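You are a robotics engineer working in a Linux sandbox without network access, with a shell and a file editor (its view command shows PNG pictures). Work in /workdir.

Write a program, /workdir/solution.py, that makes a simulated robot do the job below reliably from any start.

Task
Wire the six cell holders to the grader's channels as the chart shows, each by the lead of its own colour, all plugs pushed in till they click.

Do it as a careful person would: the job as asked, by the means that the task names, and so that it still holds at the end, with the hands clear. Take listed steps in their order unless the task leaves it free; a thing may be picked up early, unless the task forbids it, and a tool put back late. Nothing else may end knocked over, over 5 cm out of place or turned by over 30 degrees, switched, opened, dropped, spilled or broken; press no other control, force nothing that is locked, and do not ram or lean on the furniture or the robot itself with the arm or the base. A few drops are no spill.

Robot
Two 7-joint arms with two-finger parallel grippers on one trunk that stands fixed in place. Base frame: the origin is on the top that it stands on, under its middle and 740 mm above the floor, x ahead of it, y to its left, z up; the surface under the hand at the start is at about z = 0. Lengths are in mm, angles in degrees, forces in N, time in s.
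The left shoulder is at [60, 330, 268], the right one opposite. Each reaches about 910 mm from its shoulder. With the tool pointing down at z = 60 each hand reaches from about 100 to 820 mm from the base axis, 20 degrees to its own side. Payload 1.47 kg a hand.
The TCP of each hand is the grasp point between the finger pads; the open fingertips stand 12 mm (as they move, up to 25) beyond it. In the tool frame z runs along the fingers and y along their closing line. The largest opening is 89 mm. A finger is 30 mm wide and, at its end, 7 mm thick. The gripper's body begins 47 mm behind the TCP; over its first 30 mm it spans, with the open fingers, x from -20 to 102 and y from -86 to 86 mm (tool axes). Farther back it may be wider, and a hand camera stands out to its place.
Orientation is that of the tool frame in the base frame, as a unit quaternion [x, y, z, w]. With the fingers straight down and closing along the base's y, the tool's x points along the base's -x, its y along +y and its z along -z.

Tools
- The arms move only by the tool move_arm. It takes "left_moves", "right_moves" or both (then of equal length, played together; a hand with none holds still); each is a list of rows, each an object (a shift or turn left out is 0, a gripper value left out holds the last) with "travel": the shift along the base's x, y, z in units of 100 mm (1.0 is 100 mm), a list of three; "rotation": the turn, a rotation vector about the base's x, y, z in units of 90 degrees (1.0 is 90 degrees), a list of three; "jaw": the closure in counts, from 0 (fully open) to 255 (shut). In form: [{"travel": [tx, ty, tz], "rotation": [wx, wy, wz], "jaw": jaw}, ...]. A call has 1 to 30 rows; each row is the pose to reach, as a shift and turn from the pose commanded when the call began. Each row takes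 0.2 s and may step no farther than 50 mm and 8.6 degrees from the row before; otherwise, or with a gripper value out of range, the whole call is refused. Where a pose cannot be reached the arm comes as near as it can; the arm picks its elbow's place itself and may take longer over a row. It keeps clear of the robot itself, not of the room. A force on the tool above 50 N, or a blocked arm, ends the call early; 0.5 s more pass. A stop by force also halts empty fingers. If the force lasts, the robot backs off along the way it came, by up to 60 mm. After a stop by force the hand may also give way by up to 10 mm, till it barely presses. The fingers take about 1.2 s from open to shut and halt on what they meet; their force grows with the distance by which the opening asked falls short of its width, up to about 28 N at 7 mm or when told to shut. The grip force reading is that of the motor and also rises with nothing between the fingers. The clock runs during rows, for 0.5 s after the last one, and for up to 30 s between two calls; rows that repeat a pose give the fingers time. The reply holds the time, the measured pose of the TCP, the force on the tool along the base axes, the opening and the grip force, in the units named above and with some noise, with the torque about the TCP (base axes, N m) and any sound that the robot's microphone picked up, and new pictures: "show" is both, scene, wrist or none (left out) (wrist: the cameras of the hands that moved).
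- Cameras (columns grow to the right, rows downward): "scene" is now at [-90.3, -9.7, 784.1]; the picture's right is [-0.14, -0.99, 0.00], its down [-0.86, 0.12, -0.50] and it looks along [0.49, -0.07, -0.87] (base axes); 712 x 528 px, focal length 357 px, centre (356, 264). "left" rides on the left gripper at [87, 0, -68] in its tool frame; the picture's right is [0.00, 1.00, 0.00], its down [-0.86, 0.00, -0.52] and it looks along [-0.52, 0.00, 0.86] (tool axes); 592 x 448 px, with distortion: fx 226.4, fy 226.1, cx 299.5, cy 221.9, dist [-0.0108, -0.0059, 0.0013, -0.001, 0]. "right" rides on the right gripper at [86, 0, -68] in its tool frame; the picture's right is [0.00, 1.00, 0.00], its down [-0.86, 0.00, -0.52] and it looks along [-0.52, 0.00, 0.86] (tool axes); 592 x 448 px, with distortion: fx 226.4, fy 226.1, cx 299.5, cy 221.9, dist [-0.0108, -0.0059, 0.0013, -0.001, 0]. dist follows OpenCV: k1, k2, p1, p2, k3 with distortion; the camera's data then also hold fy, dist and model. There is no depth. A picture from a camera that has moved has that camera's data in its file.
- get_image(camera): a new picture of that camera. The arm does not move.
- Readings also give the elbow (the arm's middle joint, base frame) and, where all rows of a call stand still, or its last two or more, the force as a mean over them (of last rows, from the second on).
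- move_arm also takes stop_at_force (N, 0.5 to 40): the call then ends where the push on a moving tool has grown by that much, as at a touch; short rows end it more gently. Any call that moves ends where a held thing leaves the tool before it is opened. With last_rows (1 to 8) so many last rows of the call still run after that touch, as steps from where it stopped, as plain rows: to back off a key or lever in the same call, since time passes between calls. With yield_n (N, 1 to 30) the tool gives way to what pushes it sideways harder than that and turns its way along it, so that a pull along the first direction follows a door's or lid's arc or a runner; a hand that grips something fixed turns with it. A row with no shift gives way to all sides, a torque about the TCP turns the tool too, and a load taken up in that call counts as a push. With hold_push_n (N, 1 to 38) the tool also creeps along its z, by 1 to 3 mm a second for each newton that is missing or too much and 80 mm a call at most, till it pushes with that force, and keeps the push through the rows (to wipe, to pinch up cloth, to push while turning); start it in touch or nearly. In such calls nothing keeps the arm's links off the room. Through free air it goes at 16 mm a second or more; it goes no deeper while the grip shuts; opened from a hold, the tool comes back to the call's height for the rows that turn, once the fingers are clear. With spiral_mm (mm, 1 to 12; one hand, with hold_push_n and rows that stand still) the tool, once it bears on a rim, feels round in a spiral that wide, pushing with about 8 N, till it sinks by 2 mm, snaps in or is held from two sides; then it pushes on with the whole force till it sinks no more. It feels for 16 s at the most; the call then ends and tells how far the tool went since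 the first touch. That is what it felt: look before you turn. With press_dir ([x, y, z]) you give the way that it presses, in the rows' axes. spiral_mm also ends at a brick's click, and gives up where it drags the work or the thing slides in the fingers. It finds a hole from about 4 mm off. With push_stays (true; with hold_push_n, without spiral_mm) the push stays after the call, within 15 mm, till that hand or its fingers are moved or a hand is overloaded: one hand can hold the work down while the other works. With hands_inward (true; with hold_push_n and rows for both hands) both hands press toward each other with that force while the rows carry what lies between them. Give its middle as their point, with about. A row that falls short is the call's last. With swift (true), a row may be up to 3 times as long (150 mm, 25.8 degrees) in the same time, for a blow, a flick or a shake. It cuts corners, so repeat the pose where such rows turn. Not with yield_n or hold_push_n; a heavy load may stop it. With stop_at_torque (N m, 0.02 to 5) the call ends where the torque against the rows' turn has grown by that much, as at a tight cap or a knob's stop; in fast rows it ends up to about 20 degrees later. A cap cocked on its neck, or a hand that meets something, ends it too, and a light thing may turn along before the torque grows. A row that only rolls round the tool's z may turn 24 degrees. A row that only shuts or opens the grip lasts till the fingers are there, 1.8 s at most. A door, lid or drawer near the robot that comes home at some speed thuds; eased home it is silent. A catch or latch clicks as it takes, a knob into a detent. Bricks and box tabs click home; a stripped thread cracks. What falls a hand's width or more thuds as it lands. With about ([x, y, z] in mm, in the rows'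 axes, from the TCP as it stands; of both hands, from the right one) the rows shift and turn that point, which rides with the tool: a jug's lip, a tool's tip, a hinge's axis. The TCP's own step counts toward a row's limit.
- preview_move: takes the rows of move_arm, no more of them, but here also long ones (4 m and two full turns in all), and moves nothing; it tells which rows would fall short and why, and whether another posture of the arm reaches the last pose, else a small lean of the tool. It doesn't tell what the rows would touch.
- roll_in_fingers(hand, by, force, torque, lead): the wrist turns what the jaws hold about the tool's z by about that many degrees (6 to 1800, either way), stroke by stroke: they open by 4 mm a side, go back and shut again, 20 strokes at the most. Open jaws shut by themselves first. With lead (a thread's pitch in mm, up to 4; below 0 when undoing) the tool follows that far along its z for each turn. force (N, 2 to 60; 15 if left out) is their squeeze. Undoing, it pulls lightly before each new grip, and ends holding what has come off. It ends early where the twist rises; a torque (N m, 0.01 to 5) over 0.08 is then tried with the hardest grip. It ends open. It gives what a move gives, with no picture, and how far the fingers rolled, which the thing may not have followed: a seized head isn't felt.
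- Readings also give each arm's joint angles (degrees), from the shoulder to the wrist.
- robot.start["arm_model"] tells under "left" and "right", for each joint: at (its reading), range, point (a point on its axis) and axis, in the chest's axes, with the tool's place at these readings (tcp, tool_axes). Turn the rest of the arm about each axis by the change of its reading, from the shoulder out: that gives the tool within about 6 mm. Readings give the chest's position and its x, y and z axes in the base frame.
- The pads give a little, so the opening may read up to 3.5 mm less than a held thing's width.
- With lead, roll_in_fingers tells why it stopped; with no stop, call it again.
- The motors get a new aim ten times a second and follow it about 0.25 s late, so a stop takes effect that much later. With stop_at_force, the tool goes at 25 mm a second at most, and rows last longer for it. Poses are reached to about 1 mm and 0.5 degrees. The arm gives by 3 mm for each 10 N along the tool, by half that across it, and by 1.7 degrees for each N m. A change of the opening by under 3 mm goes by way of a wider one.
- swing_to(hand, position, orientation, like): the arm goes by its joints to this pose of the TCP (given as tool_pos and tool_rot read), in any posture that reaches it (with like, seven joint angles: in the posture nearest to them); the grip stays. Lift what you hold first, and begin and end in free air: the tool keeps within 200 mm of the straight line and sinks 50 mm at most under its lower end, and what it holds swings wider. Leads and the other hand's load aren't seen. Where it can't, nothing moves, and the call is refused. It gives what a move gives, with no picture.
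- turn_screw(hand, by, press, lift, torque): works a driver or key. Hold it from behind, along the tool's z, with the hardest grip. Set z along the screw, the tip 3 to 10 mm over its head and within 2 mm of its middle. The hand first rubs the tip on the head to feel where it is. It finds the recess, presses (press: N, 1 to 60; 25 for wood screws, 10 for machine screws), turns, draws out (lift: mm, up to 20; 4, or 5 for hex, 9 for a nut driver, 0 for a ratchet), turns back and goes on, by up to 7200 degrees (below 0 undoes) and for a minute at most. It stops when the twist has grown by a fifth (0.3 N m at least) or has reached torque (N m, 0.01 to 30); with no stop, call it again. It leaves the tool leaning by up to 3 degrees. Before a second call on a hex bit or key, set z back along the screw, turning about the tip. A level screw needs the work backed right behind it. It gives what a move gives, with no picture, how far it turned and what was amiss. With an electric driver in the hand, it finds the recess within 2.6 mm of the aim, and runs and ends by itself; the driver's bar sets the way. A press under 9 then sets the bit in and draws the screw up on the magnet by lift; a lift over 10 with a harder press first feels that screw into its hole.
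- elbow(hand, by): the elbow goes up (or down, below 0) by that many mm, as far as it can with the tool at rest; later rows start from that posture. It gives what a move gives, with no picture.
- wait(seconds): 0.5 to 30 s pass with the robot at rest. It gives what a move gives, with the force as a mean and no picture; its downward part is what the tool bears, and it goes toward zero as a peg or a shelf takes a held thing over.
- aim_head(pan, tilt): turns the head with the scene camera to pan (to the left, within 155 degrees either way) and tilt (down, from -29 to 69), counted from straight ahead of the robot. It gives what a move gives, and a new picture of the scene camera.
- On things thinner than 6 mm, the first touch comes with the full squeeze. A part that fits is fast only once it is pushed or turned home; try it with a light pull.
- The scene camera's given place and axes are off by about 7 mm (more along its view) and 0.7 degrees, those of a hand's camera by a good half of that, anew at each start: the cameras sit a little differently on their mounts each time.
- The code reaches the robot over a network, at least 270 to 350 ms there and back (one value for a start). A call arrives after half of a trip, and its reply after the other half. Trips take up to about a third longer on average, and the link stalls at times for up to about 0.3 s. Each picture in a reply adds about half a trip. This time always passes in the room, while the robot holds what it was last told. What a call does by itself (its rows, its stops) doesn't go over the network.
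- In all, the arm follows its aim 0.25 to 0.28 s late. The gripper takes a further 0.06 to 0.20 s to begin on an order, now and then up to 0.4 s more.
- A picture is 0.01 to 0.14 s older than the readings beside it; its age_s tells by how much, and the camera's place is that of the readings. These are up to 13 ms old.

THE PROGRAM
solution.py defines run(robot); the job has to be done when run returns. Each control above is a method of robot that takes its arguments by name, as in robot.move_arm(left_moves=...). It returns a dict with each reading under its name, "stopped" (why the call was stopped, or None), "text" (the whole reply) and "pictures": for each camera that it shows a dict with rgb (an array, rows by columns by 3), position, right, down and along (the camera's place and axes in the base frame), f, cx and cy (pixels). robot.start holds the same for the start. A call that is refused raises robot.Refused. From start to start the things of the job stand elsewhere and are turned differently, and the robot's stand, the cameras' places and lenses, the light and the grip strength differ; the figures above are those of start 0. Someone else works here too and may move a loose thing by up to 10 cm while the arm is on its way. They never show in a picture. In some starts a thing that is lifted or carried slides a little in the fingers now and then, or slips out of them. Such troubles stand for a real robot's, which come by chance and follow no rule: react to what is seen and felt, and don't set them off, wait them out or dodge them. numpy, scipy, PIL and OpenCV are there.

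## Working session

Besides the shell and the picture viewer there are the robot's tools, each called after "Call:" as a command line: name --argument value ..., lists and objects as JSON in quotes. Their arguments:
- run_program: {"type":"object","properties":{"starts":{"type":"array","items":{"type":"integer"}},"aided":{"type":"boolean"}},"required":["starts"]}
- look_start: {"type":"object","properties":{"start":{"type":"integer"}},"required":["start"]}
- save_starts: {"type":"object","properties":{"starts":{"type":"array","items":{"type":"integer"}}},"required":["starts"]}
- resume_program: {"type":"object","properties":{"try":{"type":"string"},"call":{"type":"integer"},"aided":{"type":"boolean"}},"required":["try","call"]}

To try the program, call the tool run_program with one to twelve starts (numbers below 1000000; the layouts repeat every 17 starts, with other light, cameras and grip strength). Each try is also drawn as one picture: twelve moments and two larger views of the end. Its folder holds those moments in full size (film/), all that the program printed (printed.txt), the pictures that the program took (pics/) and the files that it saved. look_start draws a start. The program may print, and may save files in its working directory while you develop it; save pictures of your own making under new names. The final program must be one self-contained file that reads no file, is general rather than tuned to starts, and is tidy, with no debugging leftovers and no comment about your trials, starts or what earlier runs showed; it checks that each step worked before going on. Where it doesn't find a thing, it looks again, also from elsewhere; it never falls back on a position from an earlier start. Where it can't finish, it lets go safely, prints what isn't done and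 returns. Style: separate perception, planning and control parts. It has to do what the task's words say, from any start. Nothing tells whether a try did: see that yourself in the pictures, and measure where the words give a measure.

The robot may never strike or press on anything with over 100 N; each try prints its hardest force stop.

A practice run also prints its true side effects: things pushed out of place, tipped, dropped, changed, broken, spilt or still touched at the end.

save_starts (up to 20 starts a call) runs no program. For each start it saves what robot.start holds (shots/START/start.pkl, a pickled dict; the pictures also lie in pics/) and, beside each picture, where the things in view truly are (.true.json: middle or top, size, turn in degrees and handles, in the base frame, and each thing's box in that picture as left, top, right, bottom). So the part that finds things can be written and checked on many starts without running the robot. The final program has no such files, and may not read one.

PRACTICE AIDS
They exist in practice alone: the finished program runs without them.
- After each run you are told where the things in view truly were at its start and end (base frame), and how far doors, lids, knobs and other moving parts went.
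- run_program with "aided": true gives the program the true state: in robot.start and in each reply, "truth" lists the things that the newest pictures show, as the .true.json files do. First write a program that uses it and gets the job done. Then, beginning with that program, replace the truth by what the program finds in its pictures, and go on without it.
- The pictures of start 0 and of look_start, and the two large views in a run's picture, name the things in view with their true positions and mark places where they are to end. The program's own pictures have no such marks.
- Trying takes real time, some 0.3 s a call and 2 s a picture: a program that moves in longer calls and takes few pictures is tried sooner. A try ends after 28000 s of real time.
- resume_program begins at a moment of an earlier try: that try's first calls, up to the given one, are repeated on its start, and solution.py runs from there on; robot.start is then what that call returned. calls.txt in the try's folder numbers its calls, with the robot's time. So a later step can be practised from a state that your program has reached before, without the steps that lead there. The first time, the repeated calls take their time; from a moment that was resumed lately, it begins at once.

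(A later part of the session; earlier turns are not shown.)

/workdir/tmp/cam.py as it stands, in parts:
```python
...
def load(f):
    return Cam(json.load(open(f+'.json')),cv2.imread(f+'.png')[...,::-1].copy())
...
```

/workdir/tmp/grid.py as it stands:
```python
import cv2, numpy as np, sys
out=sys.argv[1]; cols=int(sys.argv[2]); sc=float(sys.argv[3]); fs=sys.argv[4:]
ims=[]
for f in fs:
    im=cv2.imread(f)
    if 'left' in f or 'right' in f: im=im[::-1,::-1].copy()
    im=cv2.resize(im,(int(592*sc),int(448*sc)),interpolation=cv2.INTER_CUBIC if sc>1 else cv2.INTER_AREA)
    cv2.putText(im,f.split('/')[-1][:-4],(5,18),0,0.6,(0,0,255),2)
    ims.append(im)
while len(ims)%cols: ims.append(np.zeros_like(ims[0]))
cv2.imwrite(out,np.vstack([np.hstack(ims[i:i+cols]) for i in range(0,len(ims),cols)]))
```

```bash
cd /workdir; python3 -c "
import pickle
for f in ['004','005']:
  L=pickle.load(open(f'runs/{f}_start0/log.pkl','rb'))
  base=set(L[0].keys())
  for i,r in enumerate(L):
    print(i,r['left_tool_pos'],r['left_tool_rot'],{k:r[k] for k in set(r.keys())-base}, 'click' in r['text'], [t['centre'] for t in r['truth'] if t['name']=='yellow plug'] if isinstance(r.get('truth'),list) else None)
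print(L[3]['text'])
" | cut -c1-250
```

```text
0 [355.5, 164.2, 332.9] [0.0, 1.0, 0.0, 0.0] {} False [[376.0, -139.0, 7.0], [416.0, -141.0, 7.0]]
1 [250.8, -19.5, 60.7] [-0.002, 1.0, 0.0, 0.0] {"left joints allow a turn about the tool's z of": [50.0, -300.0]} False [[376.0, -139.0, 7.0], [416.0, -141.0, 7.0]]
2 [251.1, -19.1, 40.9] [-0.001, 1.0, 0.0, 0.0] {"left joints allow a turn about the tool's z of": [50.0, -330.0]} False [[376.0, -139.0, 7.0], [416.0, -141.0, 7.0]]
3 [250.3, -19.6, 33.5] [-0.001, 1.0, 0.0, 0.0] {"left joints allow a turn about the tool's z of": [60.0, -330.0], 'stopped in row 4 (left hand)': "the force on the tool changed by as much as was asked; the commanded pose now lies on the row's line, a
4 [250.1, -19.7, 33.4] [-0.001, 1.0, 0.0, 0.0] {'left_mean force': [0.14, 0.98, 1.12], "left joints allow a turn about the tool's z of": [60.0, -330.0], 'right_mean force': [0.06, -0.07, 0.19]} False [[376.0, -139.0, 7.0], [416.0, -141.0, 7.0]]
5 [250.3, -20.7, 61.1] [-0.001, 1.0, 0.0, 0.0] {"left joints allow a turn about the tool's z of": [50.0, -300.0]} False [[376.0, -139.0, 7.0], [416.0, -141.0, 7.0]]
6 [251.9, -20.7, 40.7] [-0.002, 1.0, 0.0, 0.0] {"left joints allow a turn about the tool's z of": [60.0, -330.0]} False [[376.0, -139.0, 7.0], [416.0, -141.0, 7.0]]
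7 [251.1, -20.9, 37.4] [-0.001, 1.0, 0.0, 0.0] {"left joints allow a turn about the tool's z of": [60.0, -330.0], 'stopped in row 3 (left hand)': "the force on the tool changed by as much as was asked; the commanded pose now lies on the row's line, a
8 [251.2, -19.8, 37.6] [-0.001, 1.0, 0.0, 0.0] {'left_mean force': [0.19, -0.05, 0.14], "left joints allow a turn about the tool's z of": [60.0, -330.0], 'right_mean force': [0.31, 0.15, -0.33]} False [[376.0, -139.0, 7.0], [416.0, -141.0, 7.0]]
9 [248.2, -18.8, 101.6] [-0.001, 1.0, -0.001, 0.001] {"left joints allow a turn about the tool's z of": [50.0, -290.0]} False [[376.0, -139.0, 7.0], [416.0, -141.0, 7.0]]
10 [373.9, -143.1, 70.9] [-0.687, 0.727, -0.001, -0.001] {'left_mean force': [0.09, -0.18, -0.06], "left joints allow a turn about the tool's z of": [170.0, -240.0], 'right_mean force': [0.07, 0.2, -0.37]} False [[376.0, -139.0, 7.0], [416.0, -141.0,
11 [373.9, -143.1, 26.8] [-0.686, 0.727, -0.001, -0.001] {'left_mean force': [-0.05, 0.03, -0.25], "left joints allow a turn about the tool's z of": [170.0, -240.0], 'right_mean force': [-0.4, -0.19, 0.01]} False [[376.0, -139.0, 7.0], [416.0, -141.0
12 [373.9, -142.9, 26.9] [-0.687, 0.727, -0.001, -0.001] {'left_mean force': [0.17, 0.16, 0.22], "left joints allow a turn about the tool's z of": [170.0, -240.0], 'right_mean force': [0.0, 0.03, -0.07]} False [[374.0, -139.0, 7.0], [416.0, -141.0, 7
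13 [374.6, -143.0, 80.6] [-0.686, 0.727, -0.001, -0.001] {'left_mean force': [-0.11, 0.2, 0.05], "left joints allow a turn about the tool's z of": [170.0, -240.0], 'right_mean force': [-0.08, 0.16, -0.01]} False [[375.0, -139.0, 60.0], [416.0, -141.0
14 [399.6, -234.9, 79.8] [0.0, 1.0, 0.0, -0.001] {'left_mean force': [-0.17, -0.08, -0.24], "left joints allow a turn about the tool's z of": [60.0, -320.0], 'right_mean force': [0.06, 0.07, 0.07]} False [[404.0, -235.0, 60.0], [416.0, -141.0, 7.0]]
15 [410.3, -234.2, 56.1] [0.0, 1.0, 0.0, -0.001] {'left_mean force': [0.08, -0.23, -0.49], "left joints allow a turn about the tool's z of": [60.0, -320.0], 'right_mean force': [-0.13, 0.07, -0.06]} False [[415.0, -234.0, 36.0], [416.0, -141.0, 7.0]]
16 [413.9, -234.1, 56.1] [0.0, 1.0, 0.0, -0.001] {'left_mean force': [-0.17, 0.14, 0.02], "left joints allow a turn about the tool's z of": [60.0, -320.0], 'right_mean force': [-0.3, -0.14, -0.2]} False [[418.0, -234.0, 36.0], [416.0, -141.0, 7.0]]
17 [414.3, -234.9, 56.8] [0.0, 1.0, 0.0, -0.001] {'left_mean force': [-0.09, 0.07, -0.52], "left joints allow a turn about the tool's z of": [60.0, -320.0], 'right_mean force': [0.05, 0.05, 0.33]} False [[419.0, -235.0, 37.0], [416.0, -141.0, 7.0]]
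18 [415.5, -235.2, 56.8] [0.0, 1.0, 0.0, -0.001] {'left_mean force': [-0.08, 0.04, 0.1], "left joints allow a turn about the tool's z of": [60.0, -320.0], 'right_mean force': [-0.01, 0.05, 0.11]} False [[420.0, -235.0, 36.0], [416.0, -141.0, 7.0]]
19 [416.5, -235.0, 56.5] [0.0, 1.0, 0.0, -0.001] {'left_mean force': [0.09, -0.03, -0.16], "left joints allow a turn about the tool's z of": [60.0, -320.0], 'right_mean force': [-0.11, 0.2, -0.16]} False [[421.0, -235.0, 36.0], [416.0, -141.0, 7.0]]
20 [417.4, -235.0, 56.0] [0.0, 1.0, 0.001, -0.002] {'left_mean force': [-0.11, 0.46, -0.74], "left joints allow a turn about the tool's z of": [60.0, -320.0], 'right_mean force': [0.06, -0.21, 0.03]} False [[421.0, -235.0, 36.0], [416.0, -141.0, 7.0]
21 [417.9, -235.0, 56.1] [0.0, 1.0, 0.001, -0.002] {'left_mean force': [-1.66, 0.21, -2.16], "left joints allow a turn about the tool's z of": [60.0, -320.0], 'right_mean force': [0.0, -0.16, 0.39]} False [[422.0, -235.0, 36.0], [416.0, -141.0, 7.0]]
22 [418.6, -235.0, 56.0] [0.0, 1.0, 0.0, -0.002] {'left_mean force': [-2.04, 1.14, -0.68], "left joints allow a turn about the tool's z of": [60.0, -320.0], 'right_mean force': [-0.29, -0.24, -0.26]} False [[423.0, -235.0, 36.0], [416.0, -141.0, 7.0]
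23 [418.9, -235.0, 56.1] [0.0, 1.0, 0.001, -0.002] {'left_mean force': [-2.41, 0.19, -1.45], "left joints allow a turn about the tool's z of": [60.0, -320.0], 'right_mean force': [-0.02, -0.04, -0.17]} False [[423.0, -235.0, 36.0], [416.0, -141.0, 7.
24 [419.6, -235.1, 56.0] [-0.001, 1.0, 0.001, -0.002] {'left_mean force': [-3.94, 1.73, -0.34], "left joints allow a turn about the tool's z of": [60.0, -320.0], 'right_mean force': [-0.16, 0.11, 0.08]} False [[424.0, -235.0, 36.0], [416.0, -141.0, 7
25 [419.7, -235.1, 56.1] [0.0, 1.0, 0.002, -0.003] {'left_mean force': [-4.47, 1.73, -1.12], "left joints allow a turn about the tool's z of": [60.0, -320.0], 'right_mean force': [0.1, -0.22, 0.19]} False [[424.0, -235.0, 36.0], [416.0, -141.0, 7.0]]
26 [420.5, -235.2, 56.0] [0.0, 1.0, 0.002, -0.004] {'left_mean force': [-4.54, 2.11, -1.08], "left joints allow a turn about the tool's z of": [60.0, -320.0], 'right_mean force': [0.14, -0.1, 0.24]} False [[425.0, -235.0, 36.0], [416.0, -141.0, 7.0]]
27 [420.8, -235.2, 56.0] [0.001, 1.0, 0.002, -0.003] {'left_mean force': [-5.38, 1.82, -0.98], "left joints allow a turn about the tool's z of": [60.0, -320.0], 'right_mean force': [0.02, 0.54, -0.23]} False [[425.0, -235.0, 36.0], [416.0, -141.0, 7.
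28 [421.1, -235.0, 56.2] [0.002, 1.0, 0.002, -0.004] {'left_mean force': [-6.62, 1.7, -0.95], "left joints allow a turn about the tool's z of": [60.0, -320.0], 'right_mean force': [-0.16, 0.09, 0.35]} False [[425.0, -235.0, 36.0], [416.0, -141.0, 7.0
29 [421.4, -235.0, 56.2] [0.002, 1.0, 0.002, -0.003] {'left_mean force': [-7.22, 2.63, 0.35], "left joints allow a turn about the tool's z of": [60.0, -320.0], 'right_mean force': [-0.27, -0.14, 0.15]} False [[426.0, -235.0, 36.0], [416.0, -141.0, 7.
30 [422.6, -235.0, 56.2] [0.001, 1.0, 0.003, -0.004] {'left_mean force': [-9.57, 4.34, 1.48], "left joints allow a turn about the tool's z of": [60.0, -320.0], 'right_mean force': [-0.21, -0.02, 0.12]} False [[426.0, -235.0, 36.0], [416.0, -141.0, 7.
31 [424.8, -235.1, 55.9] [0.0, 1.0, 0.003, -0.003] {'left_mean force': [-8.49, 5.23, 2.03], "left joints allow a turn about the tool's z of": [60.0, -320.0], 'right_mean force': [0.17, 0.04, 0.23]} False [[429.0, -235.0, 36.0], [416.0, -141.0, 7.0]]
32 [424.9, -235.1, 55.9] [0.001, 1.0, 0.003, -0.004] {'left_mean force': [-7.71, 4.32, 0.76], "left joints allow a turn about the tool's z of": [60.0, -320.0], 'right_mean force': [0.1, -0.18, 0.19]} False [[429.0, -235.0, 36.0], [416.0, -141.0, 7.0]
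33 [424.9, -235.0, 55.9] [0.0, 1.0, 0.003, -0.005] {'left_mean force': [-0.33, 0.25, -0.25], "left joints allow a turn about the tool's z of": [60.0, -320.0], 'right_mean force': [-0.06, -0.01, -0.03]} False [[429.0, -235.0, 36.0], [416.0, -141.0, 7.
34 [417.4, -235.4, 119.0] [0.0, 1.0, 0.002, -0.001] {'left_mean force': [-0.24, 0.1, -0.11], "left joints allow a turn about the tool's z of": [60.0, -320.0], 'right_mean force': [0.15, -0.06, -0.23]} False [[429.0, -235.0, 36.0], [416.0, -141.0, 7.0
0 [425.7, -235.3, 56.6] [0.001, 1.0, 0.004, -0.004] {} False [[430.0, -235.0, 36.0], [416.0, -141.0, 7.0]]
1 [425.7, -235.3, 56.6] [0.001, 1.0, 0.004, -0.004] {} False [[430.0, -235.0, 36.0], [416.0, -141.0, 7.0]]
2 [427.0, -235.1, 56.3] [0.0, 1.0, 0.004, -0.004] {} False [[431.0, -235.0, 36.0], [416.0, -141.0, 7.0]]
3 [427.0, -235.2, 56.3] [0.0, 1.0, 0.004, -0.004] {} False [[431.0, -235.0, 36.0], [416.0, -141.0, 7.0]]
4 [427.1, -235.2, 56.4] [0.0, 1.0, 0.005, -0.005] {} False [[431.0, -235.0, 36.0], [416.0, -141.0, 7.0]]
5 [427.1, -235.2, 56.4] [0.0, 1.0, 0.005, -0.005] {} False [[431.0, -235.0, 36.0], [416.0, -141.0, 7.0]]
6 [427.1, -235.3, 56.4] [0.0, 1.0, 0.006, -0.006] {} False [[431.0, -235.0, 36.0], [416.0, -141.0, 7.0]]
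7 [427.1, -235.3, 56.4] [0.0, 1.0, 0.007, -0.007] {} False [[431.0, -235.0, 36.0], [416.0, -141.0, 7.0]]
8 [427.2, -235.3, 56.4] [0.001, 1.0, 0.006, -0.008] {} False [[431.0, -235.0, 36.0], [416.0, -141.0, 7.0]]
9 [427.2, -235.3, 56.4] [0.001, 1.0, 0.006, -0.008] {} False [[431.0, -235.0, 36.0], [416.0, -141.0, 7.0]]
10 [427.3, -235.4, 56.4] [0.001, 1.0, 0.007, -0.009] {} False [[431.0, -235.0, 36.0], [416.0, -141.0, 7.0]]
11 [427.5, -235.4, 56.2] [0.001, 1.0, 0.007, -0.01] {} False [[431.0, -235.0, 36.0], [416.0, -141.0, 7.0]]
12 [427.8, -235.4, 56.1] [0.001, 1.0, 0.009, -0.012] {} False [[431.0, -235.0, 36.0], [416.0, -141.0, 7.0]]
13 [427.8, -235.4, 56.1] [0.001, 1.0, 0.009, -0.012] {} False [[431.0, -235.0, 36.0], [416.0, -141.0, 7.0]]
14 [428.1, -235.4, 56.0] [0.001, 1.0, 0.01, -0.014] {} False [[431.0, -235.0, 36.0], [416.0, -141.0, 7.0]]
15 [428.1, -235.4, 56.0] [0.001, 1.0, 0.01, -0.014] {} False [[431.0, -235.0, 36.0], [416.0, -141.0, 7.0]]
16 [428.1, -235.3, 55.9] [0.001, 1.0, 0.008, -0.013] {} False [[431.0, -235.0, 36.0], [416.0, -141.0, 7.0]]
17 [428.0, -235.2, 55.9] [0.002, 1.0, 0.006, -0.012] {} False [[431.0, -235.0, 36.0], [416.0, -141.0, 7.0]]
18 [428.0, -235.3, 55.8] [0.001, 1.0, 0.007, -0.01] {} False [[431.0, -235.0, 36.0], [416.0, -141.0, 7.0]]
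19 [427.9, -235.1, 55.8] [0.002, 1.0, 0.004, -0.01] {} False [[431.0, -235.0, 36.0], [416.0, -141.0, 7.0]]
20 [427.8, -235.1, 55.7] [0.002, 1.0, 0.004, -0.008] {} False [[431.0, -235.0, 36.0], [416.0, -141.0, 7.0]]
21 [427.7, -235.1, 55.6] [0.001, 1.0, 0.004, -0.006] {} False [[431.0, -235.0, 36.0], [416.0, -141.0, 7.0]]
22 [427.6, -235.0, 55.6] [0.001, 1.0, 0.003, -0.004] {} False [[431.0, -235.0, 36.0], [416.0, -141.0, 7.0]]
23 [427.5, -235.0, 55.5] [0.001, 1.0, 0.001, -0.003] {} False [[431.0, -235.0, 36.0], [416.0, -141.0, 7.0]]
24 [427.4, -234.9, 55.4] [0.002, 1.0, 0.0, 0.0] {} False [[431.0, -235.0, 36.0], [416.0, -141.0, 7.0]]
25 [427.3, -234.9, 55.4] [0.001, 1.0, 0.0, 0.001] {} False [[431.0, -235.0, 35.0], [416.0, -141.0, 7.0]]
26 [427.2, -234.7, 55.4] [0.001, 1.0, -0.002, 0.003] {} False [[430.0, -235.0, 35.0], [416.0, -141.0, 7.0]]
27 [427.2, -234.7, 55.4] [0.001, 1.0, -0.002, 0.003] {} False [[430.0, -235.0, 35.0], [416.0, -141.0, 7.0]]
clock: 61.9
left_tool_pos: [427.0, -235.2, 56.3]
left_tool_rot: [0.0, 1.0, 0.004, -0.004]
left_force: [-10.3, 5.9, 4.1]
left_mean force: [-11.06, 5.95, 3.45]
left_ft_torque: [0.13, 0.11, 0.08]
left_width: 13.1
left_finger_force: 27.8
left_joint angles: [56.9, 52.5, 0.1, 67.0, 0.1, 61.2, -123.1]
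left_elbow: [203.4, 107.8, 406.0]
right_tool_pos: [298.8, -479.5, 330.9]
right_tool_rot: [0.0, 1.0, 0.0, 0.0]
right_force: [-0.2, -0.2, -0.1]
right_mean force: [-0.09, -0.04, -0.55]
right_ft_torque: [0.02, 0.0, -0.01]
right_width: 89.1
right_finger_force: 0.0
right_joint angles: [47.2, -66.5, -40.4, 129.5, -38.3, 106.5, -164.2]
right_elbow: [-87.8, -538.8, 421.8]
left joints allow a turn about the tool's z of: [60.0, -320.0]
chest position: [-0.1, 0.0, 267.9]
chest axes: [[1.0, 0.0, 0.0], [0.0, 1.0, 0.0], [0.0, 0.0, 1.0]]
head pan, tilt: [-7.9, 60.3]
```

```bash
cd /workdir; cat > dev/base.py <<'E'
import numpy as np, cv2, pickle, time
from scipy.spatial.transform import Rotation as Rot
R0=np.diag([-1.,1.,-1.])
def toolR(yaw=0,pitch=0):
    return Rot.from_euler('z',yaw,degrees=True).as_matrix()@Rot.from_euler('y',-pitch,degrees=True).as_matrix()@R0
KNOWN=('left_','right_','chest','head pan','clock','left joints','right joints')
class Bot:
    def __init__(s,robot):
        s.r=robot; s.last=robot.start; s.log=[]
        s.cmd={h:(np.array(robot.start[h+'_tool_pos'],float),Rot.from_quat(robot.start[h+'_tool_rot']).as_matrix()) for h in('left','right')}
    def pose(s,h):
        return np.array(s.last[h+'_tool_pos'],float),Rot.from_quat(s.last[h+'_tool_rot']).as_matrix()
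    def go(s,h,p=None,R=None,jaw=None,step=40,rstep=8,extra=0,**kw):
        p0,Ra=s.cmd[h]
        p=p0 if p is None else np.array(p,float); R=Ra if R is None else R
        rv=Rot.from_matrix(R@Ra.T).as_rotvec(degrees=True)
        n=max(1,int(np.ceil(max(np.linalg.norm(p-p0)/step,np.linalg.norm(rv)/rstep))))
        rows=[]
        for i in list(range(1,n+1))+[n]*extra:
            row={'travel':((p-p0)*i/n/100).tolist(),'rotation':(rv*i/n/90).tolist()}
            if jaw is not None: row['jaw']=int(jaw)
            rows.append(row)
        s.last=s.r.move_arm(**{h+'_moves':rows},**kw)
        s.cmd[h]=(p,R)
        if s.last['stopped'] or 'hold_push_n' in kw: s.cmd[h]=s.pose(h)
        s.log.append(s.last)
        L=s.last
        print(h[0],np.round(p,1),L[h+'_tool_pos'],np.round(Rot.from_matrix(s.pose(h)[1]@R.T).as_rotvec(degrees=True),1),'w',L[h+'_width'],'F',L.get(h+'_mean force',L[h+'_force']),'t',L['clock'],[l for l in L['text'].split('\n') if not l.startswith(KNOWN) or 'click' in l])
        return s.last
    def save(s):
        pickle.dump(s.log,open('log.pkl','wb'))
E
cat dev/base.py > solution.py; cat >> solution.py <<'E'
def run(robot):
    b=Bot(robot)
    z=56.6; y=-235.3
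    b.cmd['left']=(np.array([414.7,y,z]),toolR(0))
    r=b.go('left',extra=4,hold_push_n=20,press_dir=[1,0,0],spiral_mm=3)
    print(r['text'])
    b.go('left',extra=2)
    p=b.cmd['left'][0]
    for d in np.arange(2,36,2.0):
        r=b.go('left',p-[d,0,0],extra=2)
    b.go('left',[412,y,z],toolR(0),extra=2,show='wrist')
    b.go('left',[437,y-3,z-2],toolR(0),step=3,extra=2)
    b.go('left',[427,y,z],toolR(0),step=3,extra=2)
    b.go('left',[400,y,z],toolR(0),step=3,extra=2)
    b.go('left',[412,y,z],toolR(0),extra=2)
    r=b.go('left',extra=20,hold_push_n=20,press_dir=[1,0,0])
    b.go('left',extra=2,show='wrist')
    b.save()
E
```

```text
(no output)
```

Call:
resume_program --try "runs/004_start0" --call 17

```text
start 0: the program ran to its end; ended at 82 s after 26 calls; force stops 0; side effects: gr lead yellow a is still touched; picture: runs/006_start0/film.png
truly, at the start (base frame, mm): red lead middle [374.0, 93.0, 3.0]; red plug middle [319.0, -47.0, 7.0], turned 90.0 degrees; red plug middle [358.0, -56.0, 7.0], turned 74.0 degrees; white lead middle [295.0, -369.0, 3.0]; white plug middle [303.0, -219.0, 7.0], turned 101.0 degrees; white plug middle [342.0, -226.0, 7.0], turned 47.0 degrees; blue lead middle [249.0, 168.0, 3.0]; blue plug middle [171.0, 39.0, 7.0], turned 90.0 degrees; blue plug middle [208.0, 24.0, 7.0], turned 94.0 degrees; yellow lead middle [387.0, -288.0, 3.0]; yellow plug middle [376.0, -139.0, 7.0], turned 86.0 degrees; yellow plug middle [416.0, -141.0, 7.0], turned 41.0 degrees; green lead middle [235.0, 170.0, 4.0]; green plug middle [273.0, 28.0, 7.0], turned -65.0 degrees; green plug middle [311.0, 40.0, 7.0], turned 54.0 degrees; purple lead middle [261.0, -199.0, 3.0]
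truly, at the end (base frame, mm): red lead middle [374.0, 93.0, 3.0]; red plug middle [319.0, -47.0, 7.0], turned 90.0 degrees; red plug middle [358.0, -56.0, 7.0], turned 74.0 degrees; white lead middle [295.0, -369.0, 3.0]; white plug middle [303.0, -219.0, 7.0], turned 101.0 degrees; white plug middle [342.0, -226.0, 7.0], turned 60.0 degrees; blue lead middle [249.0, 168.0, 3.0]; blue plug middle [171.0, 39.0, 7.0], turned 90.0 degrees; blue plug middle [208.0, 24.0, 7.0], turned 94.0 degrees; yellow lead middle [377.0, -301.0, 8.0]; yellow plug middle [431.0, -235.0, 36.0], turned 102.0 degrees; yellow plug middle [416.0, -141.0, 7.0], turned 89.0 degrees; green lead middle [235.0, 170.0, 4.0]; green plug middle [273.0, 28.0, 7.0], turned -65.0 degrees; green plug middle [311.0, 40.0, 7.0], turned 54.0 degrees; purple lead middle [262.0, -199.0, 3.0]
7.5, -235.4, 57.2] [-0.1 -0.1  0. ] w 12.7 F [2.82, -2.32, -0.96] t 39.9 []
l [ 423.5 -235.4   57.3] [427.4, -235.4, 57.1] [-0.1 -0.3  0.1] w 12.7 F [5.3, -2.31, -1.86] t 41.4 []
l [ 421.5 -235.4   57.3] [427.3, -235.3, 57.1] [-0.2 -0.5  0.1] w 12.7 F [6.43, -3.14, -2.5] t 42.9 []
l [ 419.5 -235.4   57.3] [424.5, -235.2, 57.2] [-0.3 -0.5  0. ] w 12.7 F [8.11, -5.09, -3.07] t 44.4 []
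l [ 417.5 -235.4   57.3] [417.6, -235.4, 57.4] [-0.1  0.1  0. ] w 12.7 F [0.95, -0.74, -0.36] t 45.9 ['heard: pop']
l [ 415.5 -235.4   57.3] [415.4, -236.2, 57.0] [-0.1  0.1  0. ] w 12.7 F [-0.16, 0.14, -0.29] t 47.3 []
l [ 413.5 -235.4   57.3] [413.5, -235.7, 57.2] [-0.1  0.1  0. ] w 12.7 F [-0.11, 0.39, -0.36] t 48.8 []
l [ 411.5 -235.4   57.3] [410.9, -236.0, 56.8] [-0.1  0.1  0. ] w 12.7 F [0.01, 0.05, 0.1] t 50.3 []
l [ 409.5 -235.4   57.3] [408.7, -235.8, 57.7] [-0.1  0.1  0. ] w 12.7 F [0.07, -0.04, -0.38] t 51.8 []
l [ 407.5 -235.4   57.3] [407.0, -235.7, 57.6] [-0.1  0.1  0. ] w 12.7 F [0.06, -0.02, -0.12] t 53.2 []
l [ 405.5 -235.4   57.3] [404.8, -235.5, 57.5] [-0.1  0.1  0. ] w 12.7 F [0.15, 0.15, -0.11] t 54.7 []
l [ 403.5 -235.4   57.3] [402.8, -235.9, 57.3] [-0.1  0.   0. ] w 12.7 F [0.07, -0.03, -0.37] t 56.1 []
l [ 401.5 -235.4   57.3] [401.9, -236.0, 57.4] [-0.1  0.   0. ] w 12.7 F [-0.07, -0.36, -0.05] t 57.6 []
l [ 399.5 -235.4   57.3] [399.4, -236.4, 57.0] [-0.1  0.1  0. ] w 12.7 F [0.01, -0.16, -0.01] t 59.0 []
l [ 397.5 -235.4   57.3] [397.4, -236.0, 56.9] [-0.1  0.1  0. ] w 12.7 F [-0.12, 0.09, -0.11] t 60.5 []
l [ 395.5 -235.4   57.3] [395.9, -235.5, 58.1] [-0.1  0.   0. ] w 12.7 F [0.29, -0.09, -0.29] t 62.2 []
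l [ 393.5 -235.4   57.3] [392.8, -235.1, 57.3] [-0.1  0.1  0. ] w 12.7 F [0.19, -0.32, 0.01] t 63.6 []
l [ 412.  -235.3   56.6] [412.2, -235.6, 55.7] [ 0.   0.1 -0.1] w 12.7 F [0.33, -0.14, 0.17] t 65.1 []
l [ 437.  -238.3   54.6] [427.1, -235.9, 55.9] [1.1 1.  0.1] w 13.3 F [-19.4, 18.34, 11.88] t 68.4 ['heard: snap']
l [ 427.  -235.3   56.6] [427.0, -235.2, 55.9] [ 0.1  0.3 -0.1] w 13.3 F [-1.81, 1.27, -0.89] t 70.5 []
l [ 400.  -235.3   56.6] [400.7, -235.8, 56.9] [ 0.   0.1 -0.1] w 13.0 F [-0.15, 0.08, -0.21] t 73.6 ['heard: pop']
l [ 412.  -235.3   56.6] [412.2, -235.2, 55.7] [ 0.   0.1 -0.1] w 13.0 F [0.24, 0.22, 0.06] t 75.1 []
l [ 412.  -235.3   56.6] [427.5, -235.4, 56.0] [ 0.8  1.3 -0.1] w 13.2 F [-16.9, 11.0, 6.92] t 80.2 ['heard: snap']
l [ 427.5 -235.4   56. ] [427.5, -235.4, 56.0] [0. 0. 0.] w 13.2 F [-20.75, 13.3, 8.15] t 81.6 []
```

```bash
cd /workdir; cut -c1-460 runs/006*/printed.txt
```

```text
l [ 414.7 -235.3   56.6] [427.5, -235.4, 57.3] [ 1.3  3.  -0.1] w 13.1 F [-7.74, 1.93, 1.39] t 37.0 ['the left tool went since the first touch: [6.7, -0.4, 1.0]', 'heard: snap', 'stopped in row 5 (left hand): it sank and bears again, or is held from two sides; the commanded pose is now the measured one']
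clock: 37.0
left_tool_pos: [427.5, -235.4, 57.3]
left_tool_rot: [0.001, 1.0, 0.011, -0.026]
left_force: [-0.7, 0.1, -0.1]
left_mean force: [-7.74, 1.93, 1.39]
left_ft_torque: [-0.02, -0.01, 0.03]
left_width: 13.1
left_finger_force: 28.0
left_joint angles: [55.7, 54.8, 1.2, 62.2, 1.0, 65.7, -124.1]
left_elbow: [208.9, 110.8, 394.8]
right_tool_pos: [298.8, -479.5, 330.9]
right_tool_rot: [0.0, 1.0, 0.0, 0.0]
right_force: [-0.5, 0.0, -0.1]
right_mean force: [-0.04, 0.04, -0.06]
right_ft_torque: [0.01, -0.04, 0.03]
right_width: 89.1
right_finger_force: 0.0
right_joint angles: [47.2, -66.5, -40.4, 129.5, -38.3, 106.5, -164.2]
right_elbow: [-87.8, -538.8, 421.8]
left joints allow a turn about the tool's z of: [60.0, -320.0]
the left tool went since the first touch: [6.7, -0.4, 1.0]
chest position: [-0.1, 0.0, 267.9]
chest axes: [[1.0, 0.0, 0.0], [0.0, 1.0, 0.0], [0.0, 0.0, 1.0]]
head pan, tilt: [-7.9, 60.3]
heard: snap
stopped in row 5 (left hand): it sank and bears again, or is held from two sides; the commanded pose is now the measured one
l [ 427.5 -235.4   57.3] [427.5, -235.4, 57.3] [0. 0. 0.] w 13.1 F [-0.91, 0.17, 0.5] t 38.5 []
l [ 425.5 -235.4   57.3] [427.5, -235.4, 57.2] [-0.1 -0.1  0. ] w 12.7 F [2.82, -2.32, -0.96] t 39.9 []
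l [ 423.5 -235.4   57.3] [427.4, -235.4, 57.1] [-0.1 -0.3  0.1] w 12.7 F [5.3, -2.31, -1.86] t 41.4 []
l [ 421.5 -235.4   57.3] [427.3, -235.3, 57.1] [-0.2 -0.5  0.1] w 12.7 F [6.43, -3.14, -2.5] t 42.9 []
l [ 419.5 -235.4   57.3] [424.5, -235.2, 57.2] [-0.3 -0.5  0. ] w 12.7 F [8.11, -5.09, -3.07] t 44.4 []
l [ 417.5 -235.4   57.3] [417.6, -235.4, 57.4] [-0.1  0.1  0. ] w 12.7 F [0.95, -0.74, -0.36] t 45.9 ['heard: pop']
l [ 415.5 -235.4   57.3] [415.4, -236.2, 57.0] [-0.1  0.1  0. ] w 12.7 F [-0.16, 0.14, -0.29] t 47.3 []
l [ 413.5 -235.4   57.3] [413.5, -235.7, 57.2] [-0.1  0.1  0. ] w 12.7 F [-0.11, 0.39, -0.36] t 48.8 []
l [ 411.5 -235.4   57.3] [410.9, -236.0, 56.8] [-0.1  0.1  0. ] w 12.7 F [0.01, 0.05, 0.1] t 50.3 []
l [ 409.5 -235.4   57.3] [408.7, -235.8, 57.7] [-0.1  0.1  0. ] w 12.7 F [0.07, -0.04, -0.38] t 51.8 []
l [ 407.5 -235.4   57.3] [407.0, -235.7, 57.6] [-0.1  0.1  0. ] w 12.7 F [0.06, -0.02, -0.12] t 53.2 []
l [ 405.5 -235.4   57.3] [404.8, -235.5, 57.5] [-0.1  0.1  0. ] w 12.7 F [0.15, 0.15, -0.11] t 54.7 []
l [ 403.5 -235.4   57.3] [402.8, -235.9, 57.3] [-0.1  0.   0. ] w 12.7 F [0.07, -0.03, -0.37] t 56.1 []
l [ 401.5 -235.4   57.3] [401.9, -236.0, 57.4] [-0.1  0.   0. ] w 12.7 F [-0.07, -0.36, -0.05] t 57.6 []
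l [ 399.5 -235.4   57.3] [399.4, -236.4, 57.0] [-0.1  0.1  0. ] w 12.7 F [0.01, -0.16, -0.01] t 59.0 []
l [ 397.5 -235.4   57.3] [397.4, -236.0, 56.9] [-0.1  0.1  0. ] w 12.7 F [-0.12, 0.09, -0.11] t 60.5 []
l [ 395.5 -235.4   57.3] [395.9, -235.5, 58.1] [-0.1  0.   0. ] w 12.7 F [0.29, -0.09, -0.29] t 62.2 []
l [ 393.5 -235.4   57.3] [392.8, -235.1, 57.3] [-0.1  0.1  0. ] w 12.7 F [0.19, -0.32, 0.01] t 63.6 []
l [ 412.  -235.3   56.6] [412.2, -235.6, 55.7] [ 0.   0.1 -0.1] w 12.7 F [0.33, -0.14, 0.17] t 65.1 []
l [ 437.  -238.3   54.6] [427.1, -235.9, 55.9] [1.1 1.  0.1] w 13.3 F [-19.4, 18.34, 11.88] t 68.4 ['heard: snap']
l [ 427.  -235.3   56.6] [427.0, -235.2, 55.9] [ 0.1  0.3 -0.1] w 13.3 F [-1.81, 1.27, -0.89] t 70.5 []
l [ 400.  -235.3   56.6] [400.7, -235.8, 56.9] [ 0.   0.1 -0.1] w 13.0 F [-0.15, 0.08, -0.21] t 73.6 ['heard: pop']
l [ 412.  -235.3   56.6] [412.2, -235.2, 55.7] [ 0.   0.1 -0.1] w 13.0 F [0.24, 0.22, 0.06] t 75.1 []
l [ 412.  -235.3   56.6] [427.5, -235.4, 56.0] [ 0.8  1.3 -0.1] w 13.2 F [-16.9, 11.0, 6.92] t 80.2 ['heard: snap']
l [ 427.5 -235.4   56. ] [427.5, -235.4, 56.0] [0. 0. 0.] w 13.2 F [-20.75, 13.3, 8.15] t 81.6 []
```

```bash
cd /workdir; cat dev/base.py > solution.py; cat >> solution.py <<'E'
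def run(robot):
    b=Bot(robot)
    def prev(h,*poses):
        p0,Ra=b.cmd[h]; rows=[]
        for p,R in poses:
            rows.append({'travel':((np.array(p)-p0)/100).tolist(),'rotation':(Rot.from_matrix(R@Ra.T).as_rotvec(degrees=True)/90).tolist()})
        t=time.time()
        r=robot.preview_move(**{h+'_moves':rows})
        print(h,[p for p,_ in poses],time.time()-t,{k:v for k,v in r.items() if k!='text'} if isinstance(r,dict) else r, r['text'])
    b.go('right',[250,-480,300],toolR(0))
    prev('left',([420,-300,56],toolR(0)))
    prev('left',([300,-200,100],toolR(90)),([420,-373,56],toolR(0)))
    prev('left',([420,-373,56],Rot.from_euler('x',-30,degrees=True).as_matrix()@toolR(0)))
    prev('left',([300,-100,100],toolR(-45)),([300,-100,26],toolR(-90)))
    prev('right',([300,-100,100],toolR(45)),([300,-100,26],toolR(90)))
    prev('right',([200,-100,200],toolR(-45)),([121,-123,26],toolR(-90)))
    prev('right',([200,-100,200],toolR(-45)),([121,0,26],toolR(-90)))
    prev('right',([200,-100,200],toolR(0)),([150,0,26],toolR(0)))
    # touch
    for jaw in (215,160):
        b.go('left',[250,-20,45],toolR(0),jaw=jaw,extra=3)
        for z in (30,27,26,25,24,23,22,21,20):
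            r=b.go('left',[250,-20,z],extra=2)
            if r['left_mean force'][2]>6: break
        b.go('left',[250,-20,45])
    b.go('left',[300,200,200],toolR(0),jaw=0)
    b.go('left',[300,170,230],toolR(0))
    R=toolR(-30,0)
    b.go('right',[330,-200,230],toolR(-90))
    b.go('left',[300,60,230],toolR(0))
    b.go('left',[250,60,200],Rot.from_euler('x',-59,degrees=True).as_matrix()@toolR(-45) if 0 else toolR(0,0))
    # right hand ahead of the left camera
    b.go('left',[200,120,200],toolR(-30,45),jaw=0)
    b.go('right',[370,20,170],toolR(-30),jaw=0)
    for jaw in (0,130,160,185,215):
        b.go('right',jaw=jaw,extra=7)
        b.go('left',extra=1,show='wrist')
    b.go('right',[370,20,170],toolR(-120),extra=3)
    b.go('left',extra=1,show='both')
    b.go('right',[370,20,170],toolR(-210),extra=3,jaw=185)
    b.go('left',extra=1,show='both')
    b.save()
E
```

```text
(no output)
```

Call:
run_program --starts '[0]'

```text
start 0: the program ran to its end; ended at 71 s after 38 calls; force stops 0; side effects: none; picture: runs/007_start0/film.png
truly, at the start (base frame, mm): red lead middle [374.0, 93.0, 3.0]; red plug middle [319.0, -47.0, 7.0], turned 90.0 degrees; red plug middle [358.0, -56.0, 7.0], turned 74.0 degrees; white lead middle [295.0, -369.0, 3.0]; white plug middle [303.0, -219.0, 7.0], turned 101.0 degrees; white plug middle [342.0, -226.0, 7.0], turned 47.0 degrees; blue lead middle [249.0, 168.0, 3.0]; blue plug middle [171.0, 39.0, 7.0], turned 90.0 degrees; blue plug middle [208.0, 24.0, 7.0], turned 94.0 degrees; yellow lead middle [387.0, -288.0, 3.0]; yellow plug middle [376.0, -139.0, 7.0], turned 86.0 degrees; yellow plug middle [416.0, -141.0, 7.0], turned 41.0 degrees; green lead middle [235.0, 170.0, 4.0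]; green plug middle [273.0, 28.0, 7.0], turned -65.0 degrees; green plug middle [311.0, 40.0, 7.0], turned 54.0 degrees; purple lead middle [261.0, -199.0, 3.0]
truly, at the end (base frame, mm): red lead middle [374.0, 93.0, 3.0]; red plug middle [319.0, -47.0, 7.0], turned 90.0 degrees; red plug middle [358.0, -56.0, 7.0], turned 74.0 degrees; white lead middle [295.0, -369.0, 3.0]; white plug middle [303.0, -219.0, 7.0], turned 101.0 degrees; white plug middle [342.0, -226.0, 7.0], turned 47.0 degrees; blue lead middle [249.0, 168.0, 3.0]; blue plug middle [171.0, 39.0, 7.0], turned 90.0 degrees; blue plug middle [208.0, 24.0, 7.0], turned 94.0 degrees; yellow lead middle [387.0, -288.0, 3.0]; yellow plug middle [376.0, -139.0, 7.0], turned 86.0 degrees; yellow plug middle [416.0, -141.0, 7.0], turned 41.0 degrees; green lead middle [235.0, 170.0, 4.0]; green plug middle [273.0, 28.0, 7.0], turned -65.0 degrees; green plug middle [311.0, 40.0, 7.0], turned 54.0 degrees; purple lead middle [262.0, -199.0, 3.0]
 13.7 F [-1.35, 1.85, 5.87] t 12.1 []
l [250. -20.  26.] [250.5, -21.3, 30.1] [-0.6 -0.1  0. ] w 13.7 F [-1.83, 1.49, 7.93] t 13.6 []
l [250. -20.  45.] [250.9, -20.1, 45.6] [-0.2 -0.1  0. ] w 13.7 F [0.0, 0.8, 0.0] t 14.7 []
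l [250. -20.  45.] [251.1, -19.9, 45.6] [-0.1  0.   0. ] w 32.5 F [0.07, -0.05, -0.17] t 16.7 []
l [250. -20.  30.] [250.9, -23.9, 36.0] [-0.9 -0.3 -0.1] w 33.5 F [-2.07, -1.36, 8.84] t 18.2 []
l [250. -20.  45.] [250.4, -19.6, 45.9] [-0.2 -0.1  0. ] w 32.8 F [0.5, -0.2, 0.3] t 19.2 []
l [300. 200. 200.] [298.8, 198.0, 200.6] [-0.3 -0.2 -0.2] w 89.0 F [-0.2, 0.2, 0.8] t 21.5 []
l [300. 170. 230.] [299.9, 169.3, 228.0] [ 0.  -0.1 -0.2] w 89.0 F [-0.6, -0.2, 0.0] t 22.8 []
r [ 330. -200.  230.] [330.4, -200.3, 230.9] [0.3 0.2 0.2] w 89.1 F [0.4, 0.3, 0.5] t 26.8 []
l [300.  60. 230.] [299.7, 59.7, 230.1] [-0.2 -0.1 -0.2] w 89.0 F [0.0, 0.2, -0.3] t 29.0 []
l [250.  60. 200.] [250.1, 59.6, 200.9] [-0.1 -0.1 -0.2] w 89.0 F [-0.2, 0.6, -0.6] t 31.0 []
l [200. 120. 200.] [199.3, 118.3, 202.6] [0.1 0.3 0. ] w 89.0 F [-0.4, 0.1, 0.2] t 35.0 []
r [370.  20. 170.] [371.4, 21.0, 171.2] [0.  0.  0.3] w 89.1 F [-0.5, -0.3, 1.0] t 37.6 []
r [370.  20. 170.] [371.3, 20.3, 171.3] [ 0.1 -0.   0.1] w 89.1 F [-0.08, 0.03, -0.23] t 40.0 []
l [200. 120. 200.] [199.2, 118.0, 202.1] [0.4 0.3 0.2] w 89.0 F [0.04, 0.04, 0.26] t 41.5 []
r [370.  20. 170.] [371.3, 20.3, 171.3] [ 0.1 -0.   0.1] w 43.5 F [-0.03, -0.01, -0.28] t 44.7 []
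l [200. 120. 200.] [199.2, 117.9, 202.1] [0.4 0.3 0.2] w 89.0 F [-0.02, -0.16, -0.11] t 46.1 []
r [370.  20. 170.] [371.3, 20.4, 171.3] [ 0.1 -0.   0.1] w 33.5 F [0.09, -0.12, 0.09] t 49.2 []
l [200. 120. 200.] [199.2, 117.9, 202.1] [0.4 0.3 0.2] w 89.0 F [-0.16, -0.08, 0.07] t 50.6 []
r [370.  20. 170.] [371.3, 20.4, 171.2] [ 0.1 -0.   0.1] w 24.4 F [0.07, 0.1, -0.02] t 53.4 []
l [200. 120. 200.] [199.2, 117.9, 202.1] [0.4 0.3 0.2] w 89.0 F [-0.26, 0.12, -0.13] t 54.9 []
r [370.  20. 170.] [371.3, 20.4, 171.2] [ 0.1 -0.   0.1] w 13.5 F [-0.06, -0.08, -0.17] t 57.9 []
l [200. 120. 200.] [199.2, 117.9, 202.1] [0.4 0.3 0.2] w 89.0 F [-0.09, 0.06, 0.0] t 59.3 []
r [370.  20. 170.] [370.4, 19.5, 170.7] [-0.1 -0.1  0.1] w 13.5 F [-0.19, -0.24, 0.21] t 63.4 []
l [200. 120. 200.] [199.2, 117.9, 202.1] [0.4 0.3 0.2] w 89.0 F [0.06, 0.2, 0.06] t 64.8 []
r [370.  20. 170.] [369.2, 19.8, 170.1] [-0.1  0.   0.2] w 24.4 F [-0.3, 0.16, 0.11] t 69.0 []
l [200. 120. 200.] [199.2, 117.9, 202.1] [0.4 0.3 0.2] w 89.0 F [-0.18, 0.03, -0.29] t 70.4 []
```

```bash
cd /workdir; cut -c1-900 runs/007*/printed.txt; P=runs/007_start0/pics; python3 tmp/grid.py tmp/a.png 3 0.9 $(ls $P/*left.png | tail -n +2) $(ls $P/*scene.png | tail -n +2)
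```

```text
r [ 250. -480.  300.] [248.6, -479.7, 301.1] [0. 0. 0.] w 89.1 F [0.0, 0.0, 0.8] t 3.3 []
left [[420, -300, 56]] 0.4502601623535156 {'stopped': None, 'every row is in reach': '', 'pictures': {}} every row is in reach
left [[300, -200, 100], [420, -373, 56]] 1.209684133529663 {'stopped': None, 'left hand would fall short': 'row 2 (row 2: the arm is stretched; short by 69.0 mm and 29.0 degrees; no clear posture reaches the last pose from here)', 'pictures': {}} left hand would fall short: row 2 (row 2: the arm is stretched; short by 69.0 mm and 29.0 degrees; no clear posture reaches the last pose from here)
left [[420, -373, 56]] 0.47939562797546387 {'stopped': None, 'every row is in reach': '', 'pictures': {}} every row is in reach
left [[300, -100, 100], [300, -100, 26]] 0.4812130928039551 {'stopped': None, 'every row is in reach': '', 'pictures': {}} every row is in reach
right [[300, -100, 100], [300, -100, 26]] 0.4489772319793701 {'stopped': None, 'every row is in reach': '', 'pictures': {}} every row is in reach
right [[200, -100, 200], [121, -123, 26]] 0.7979757785797119 {'stopped': None, 'every row is in reach': '', 'pictures': {}} every row is in reach
right [[200, -100, 200], [121, 0, 26]] 1.5823087692260742 {'stopped': None, 'every row is in reach': '', 'pictures': {}} every row is in reach
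right [[200, -100, 200], [150, 0, 26]] 0.41065216064453125 {'stopped': None, 'every row is in reach': '', 'pictures': {}} every row is in reach
l [250. -20.  45.] [250.7, -19.2, 45.5] [-0.1  0.   0. ] w 13.7 F [-0.02, -0.48, -0.04] t 9.2 []
l [250. -20.  30.] [250.6, -19.3, 31.1] [-0.1  0.   0. ] w 13.7 F [-0.04, 1.38, 1.59] t 10.7 []
l [250. -20.  27.] [250.6, -20.5, 30.1] [-0.3 -0.1  0. ] w 13.7 F [-1.35, 1.85, 5.87] t 12.1 []
l [250. -20.  26.] [250.5, -21.3, 30.1] [-0.6 -0.1  0. ] w 13.7 F [-1.83, 1.49, 7.93] t 13.6 []
l [250. -20.  45.] [250.9, -20.1, 45.6] [-0.2 -0.1  0. ] w 13.7 F [0.0, 0.8, 0.0] t 14.7 []
l [250. -20.  45.] [251.1, -19.9, 45.6] [-0.1  0.   0. ] w 32.5 F [0.07, -0.05, -0.17] t 16.7 []
l [250. -20.  30.] [250.9, -23.9, 36.0] [-0.9 -0.3 -0.1] w 33.5 F [-2.07, -1.36, 8.84] t 18.2 []
l [250. -20.  45.] [250.4, -19.6, 45.9] [-0.2 -0.1  0. ] w 32.8 F [0.5, -0.2, 0.3] t 19.2 []
l [300. 200. 200.] [298.8, 198.0, 200.6] [-0.3 -0.2 -0.2] w 89.0 F [-0.2, 0.2, 0.8] t 21.5 []
l [300. 170. 230.] [299.9, 169.3, 228.0] [ 0.  -0.1 -0.2] w 89.0 F [-0.6, -0.2, 0.0] t 22.8 []
r [ 330. -200.  230.] [330.4, -200.3, 230.9] [0.3 0.2 0.2] w 89.1 F [0.4, 0.3, 0.5] t 26.8 []
l [300.  60. 230.] [299.7, 59.7, 230.1] [-0.2 -0.1 -0.2] w 89.0 F [0.0, 0.2, -0.3] t 29.0 []
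l [250.  60. 200.] [250.1, 59.6, 200.9] [-0.1 -0.1 -0.2] w 89.0 F [-0.2, 0.6, -0.6] t 31.0 []
l [200. 120. 200.] [199.3, 118.3, 202.6] [0.1 0.3 0. ] w 89.0 F [-0.4, 0.1, 0.2] t 35.0 []
r [370.  20. 170.] [371.4, 21.0, 171.2] [0.  0.  0.3] w 89.1 F [-0.5, -0.3, 1.0] t 37.6 []
r [370.  20. 170.] [371.3, 20.3, 171.3] [ 0.1 -0.   0.1] w 89.1 F [-0.08, 0.03, -0.23] t 40.0 []
l [200. 120. 200.] [199.2, 118.0, 202.1] [0.4 0.3 0.2] w 89.0 F [0.04, 0.04, 0.26] t 41.5 []
r [370.  20. 170.] [371.3, 20.3, 171.3] [ 0.1 -0.   0.1] w 43.5 F [-0.03, -0.01, -0.28] t 44.7 []
l [200. 120. 200.] [199.2, 117.9, 202.1] [0.4 0.3 0.2] w 89.0 F [-0.02, -0.16, -0.11] t 46.1 []
r [370.  20. 170.] [371.3, 20.4, 171.3] [ 0.1 -0.   0.1] w 33.5 F [0.09, -0.12, 0.09] t 49.2 []
l [200. 120. 200.] [199.2, 117.9, 202.1] [0.4 0.3 0.2] w 89.0 F [-0.16, -0.08, 0.07] t 50.6 []
r [370.  20. 170.] [371.3, 20.4, 171.2] [ 0.1 -0.   0.1] w 24.4 F [0.07, 0.1, -0.02] t 53.4 []
l [200. 120. 200.] [199.2, 117.9, 202.1] [0.4 0.3 0.2] w 89.0 F [-0.26, 0.12, -0.13] t 54.9 []
r [370.  20. 170.] [371.3, 20.4, 171.2] [ 0.1 -0.   0.1] w 13.5 F [-0.06, -0.08, -0.17] t 57.9 []
l [200. 120. 200.] [199.2, 117.9, 202.1] [0.4 0.3 0.2] w 89.0 F [-0.09, 0.06, 0.0] t 59.3 []
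r [370.  20. 170.] [370.4, 19.5, 170.7] [-0.1 -0.1  0.1] w 13.5 F [-0.19, -0.24, 0.21] t 63.4 []
l [200. 120. 200.] [199.2, 117.9, 202.1] [0.4 0.3 0.2] w 89.0 F [0.06, 0.2, 0.06] t 64.8 []
r [370.  20. 170.] [369.2, 19.8, 170.1] [-0.1  0.   0.2] w 24.4 F [-0.3, 0.16, 0.11] t 69.0 []
l [200. 120. 200.] [199.2, 117.9, 202.1] [0.4 0.3 0.2] w 89.0 F [-0.18, 0.03, -0.29] t 70.4 []
```

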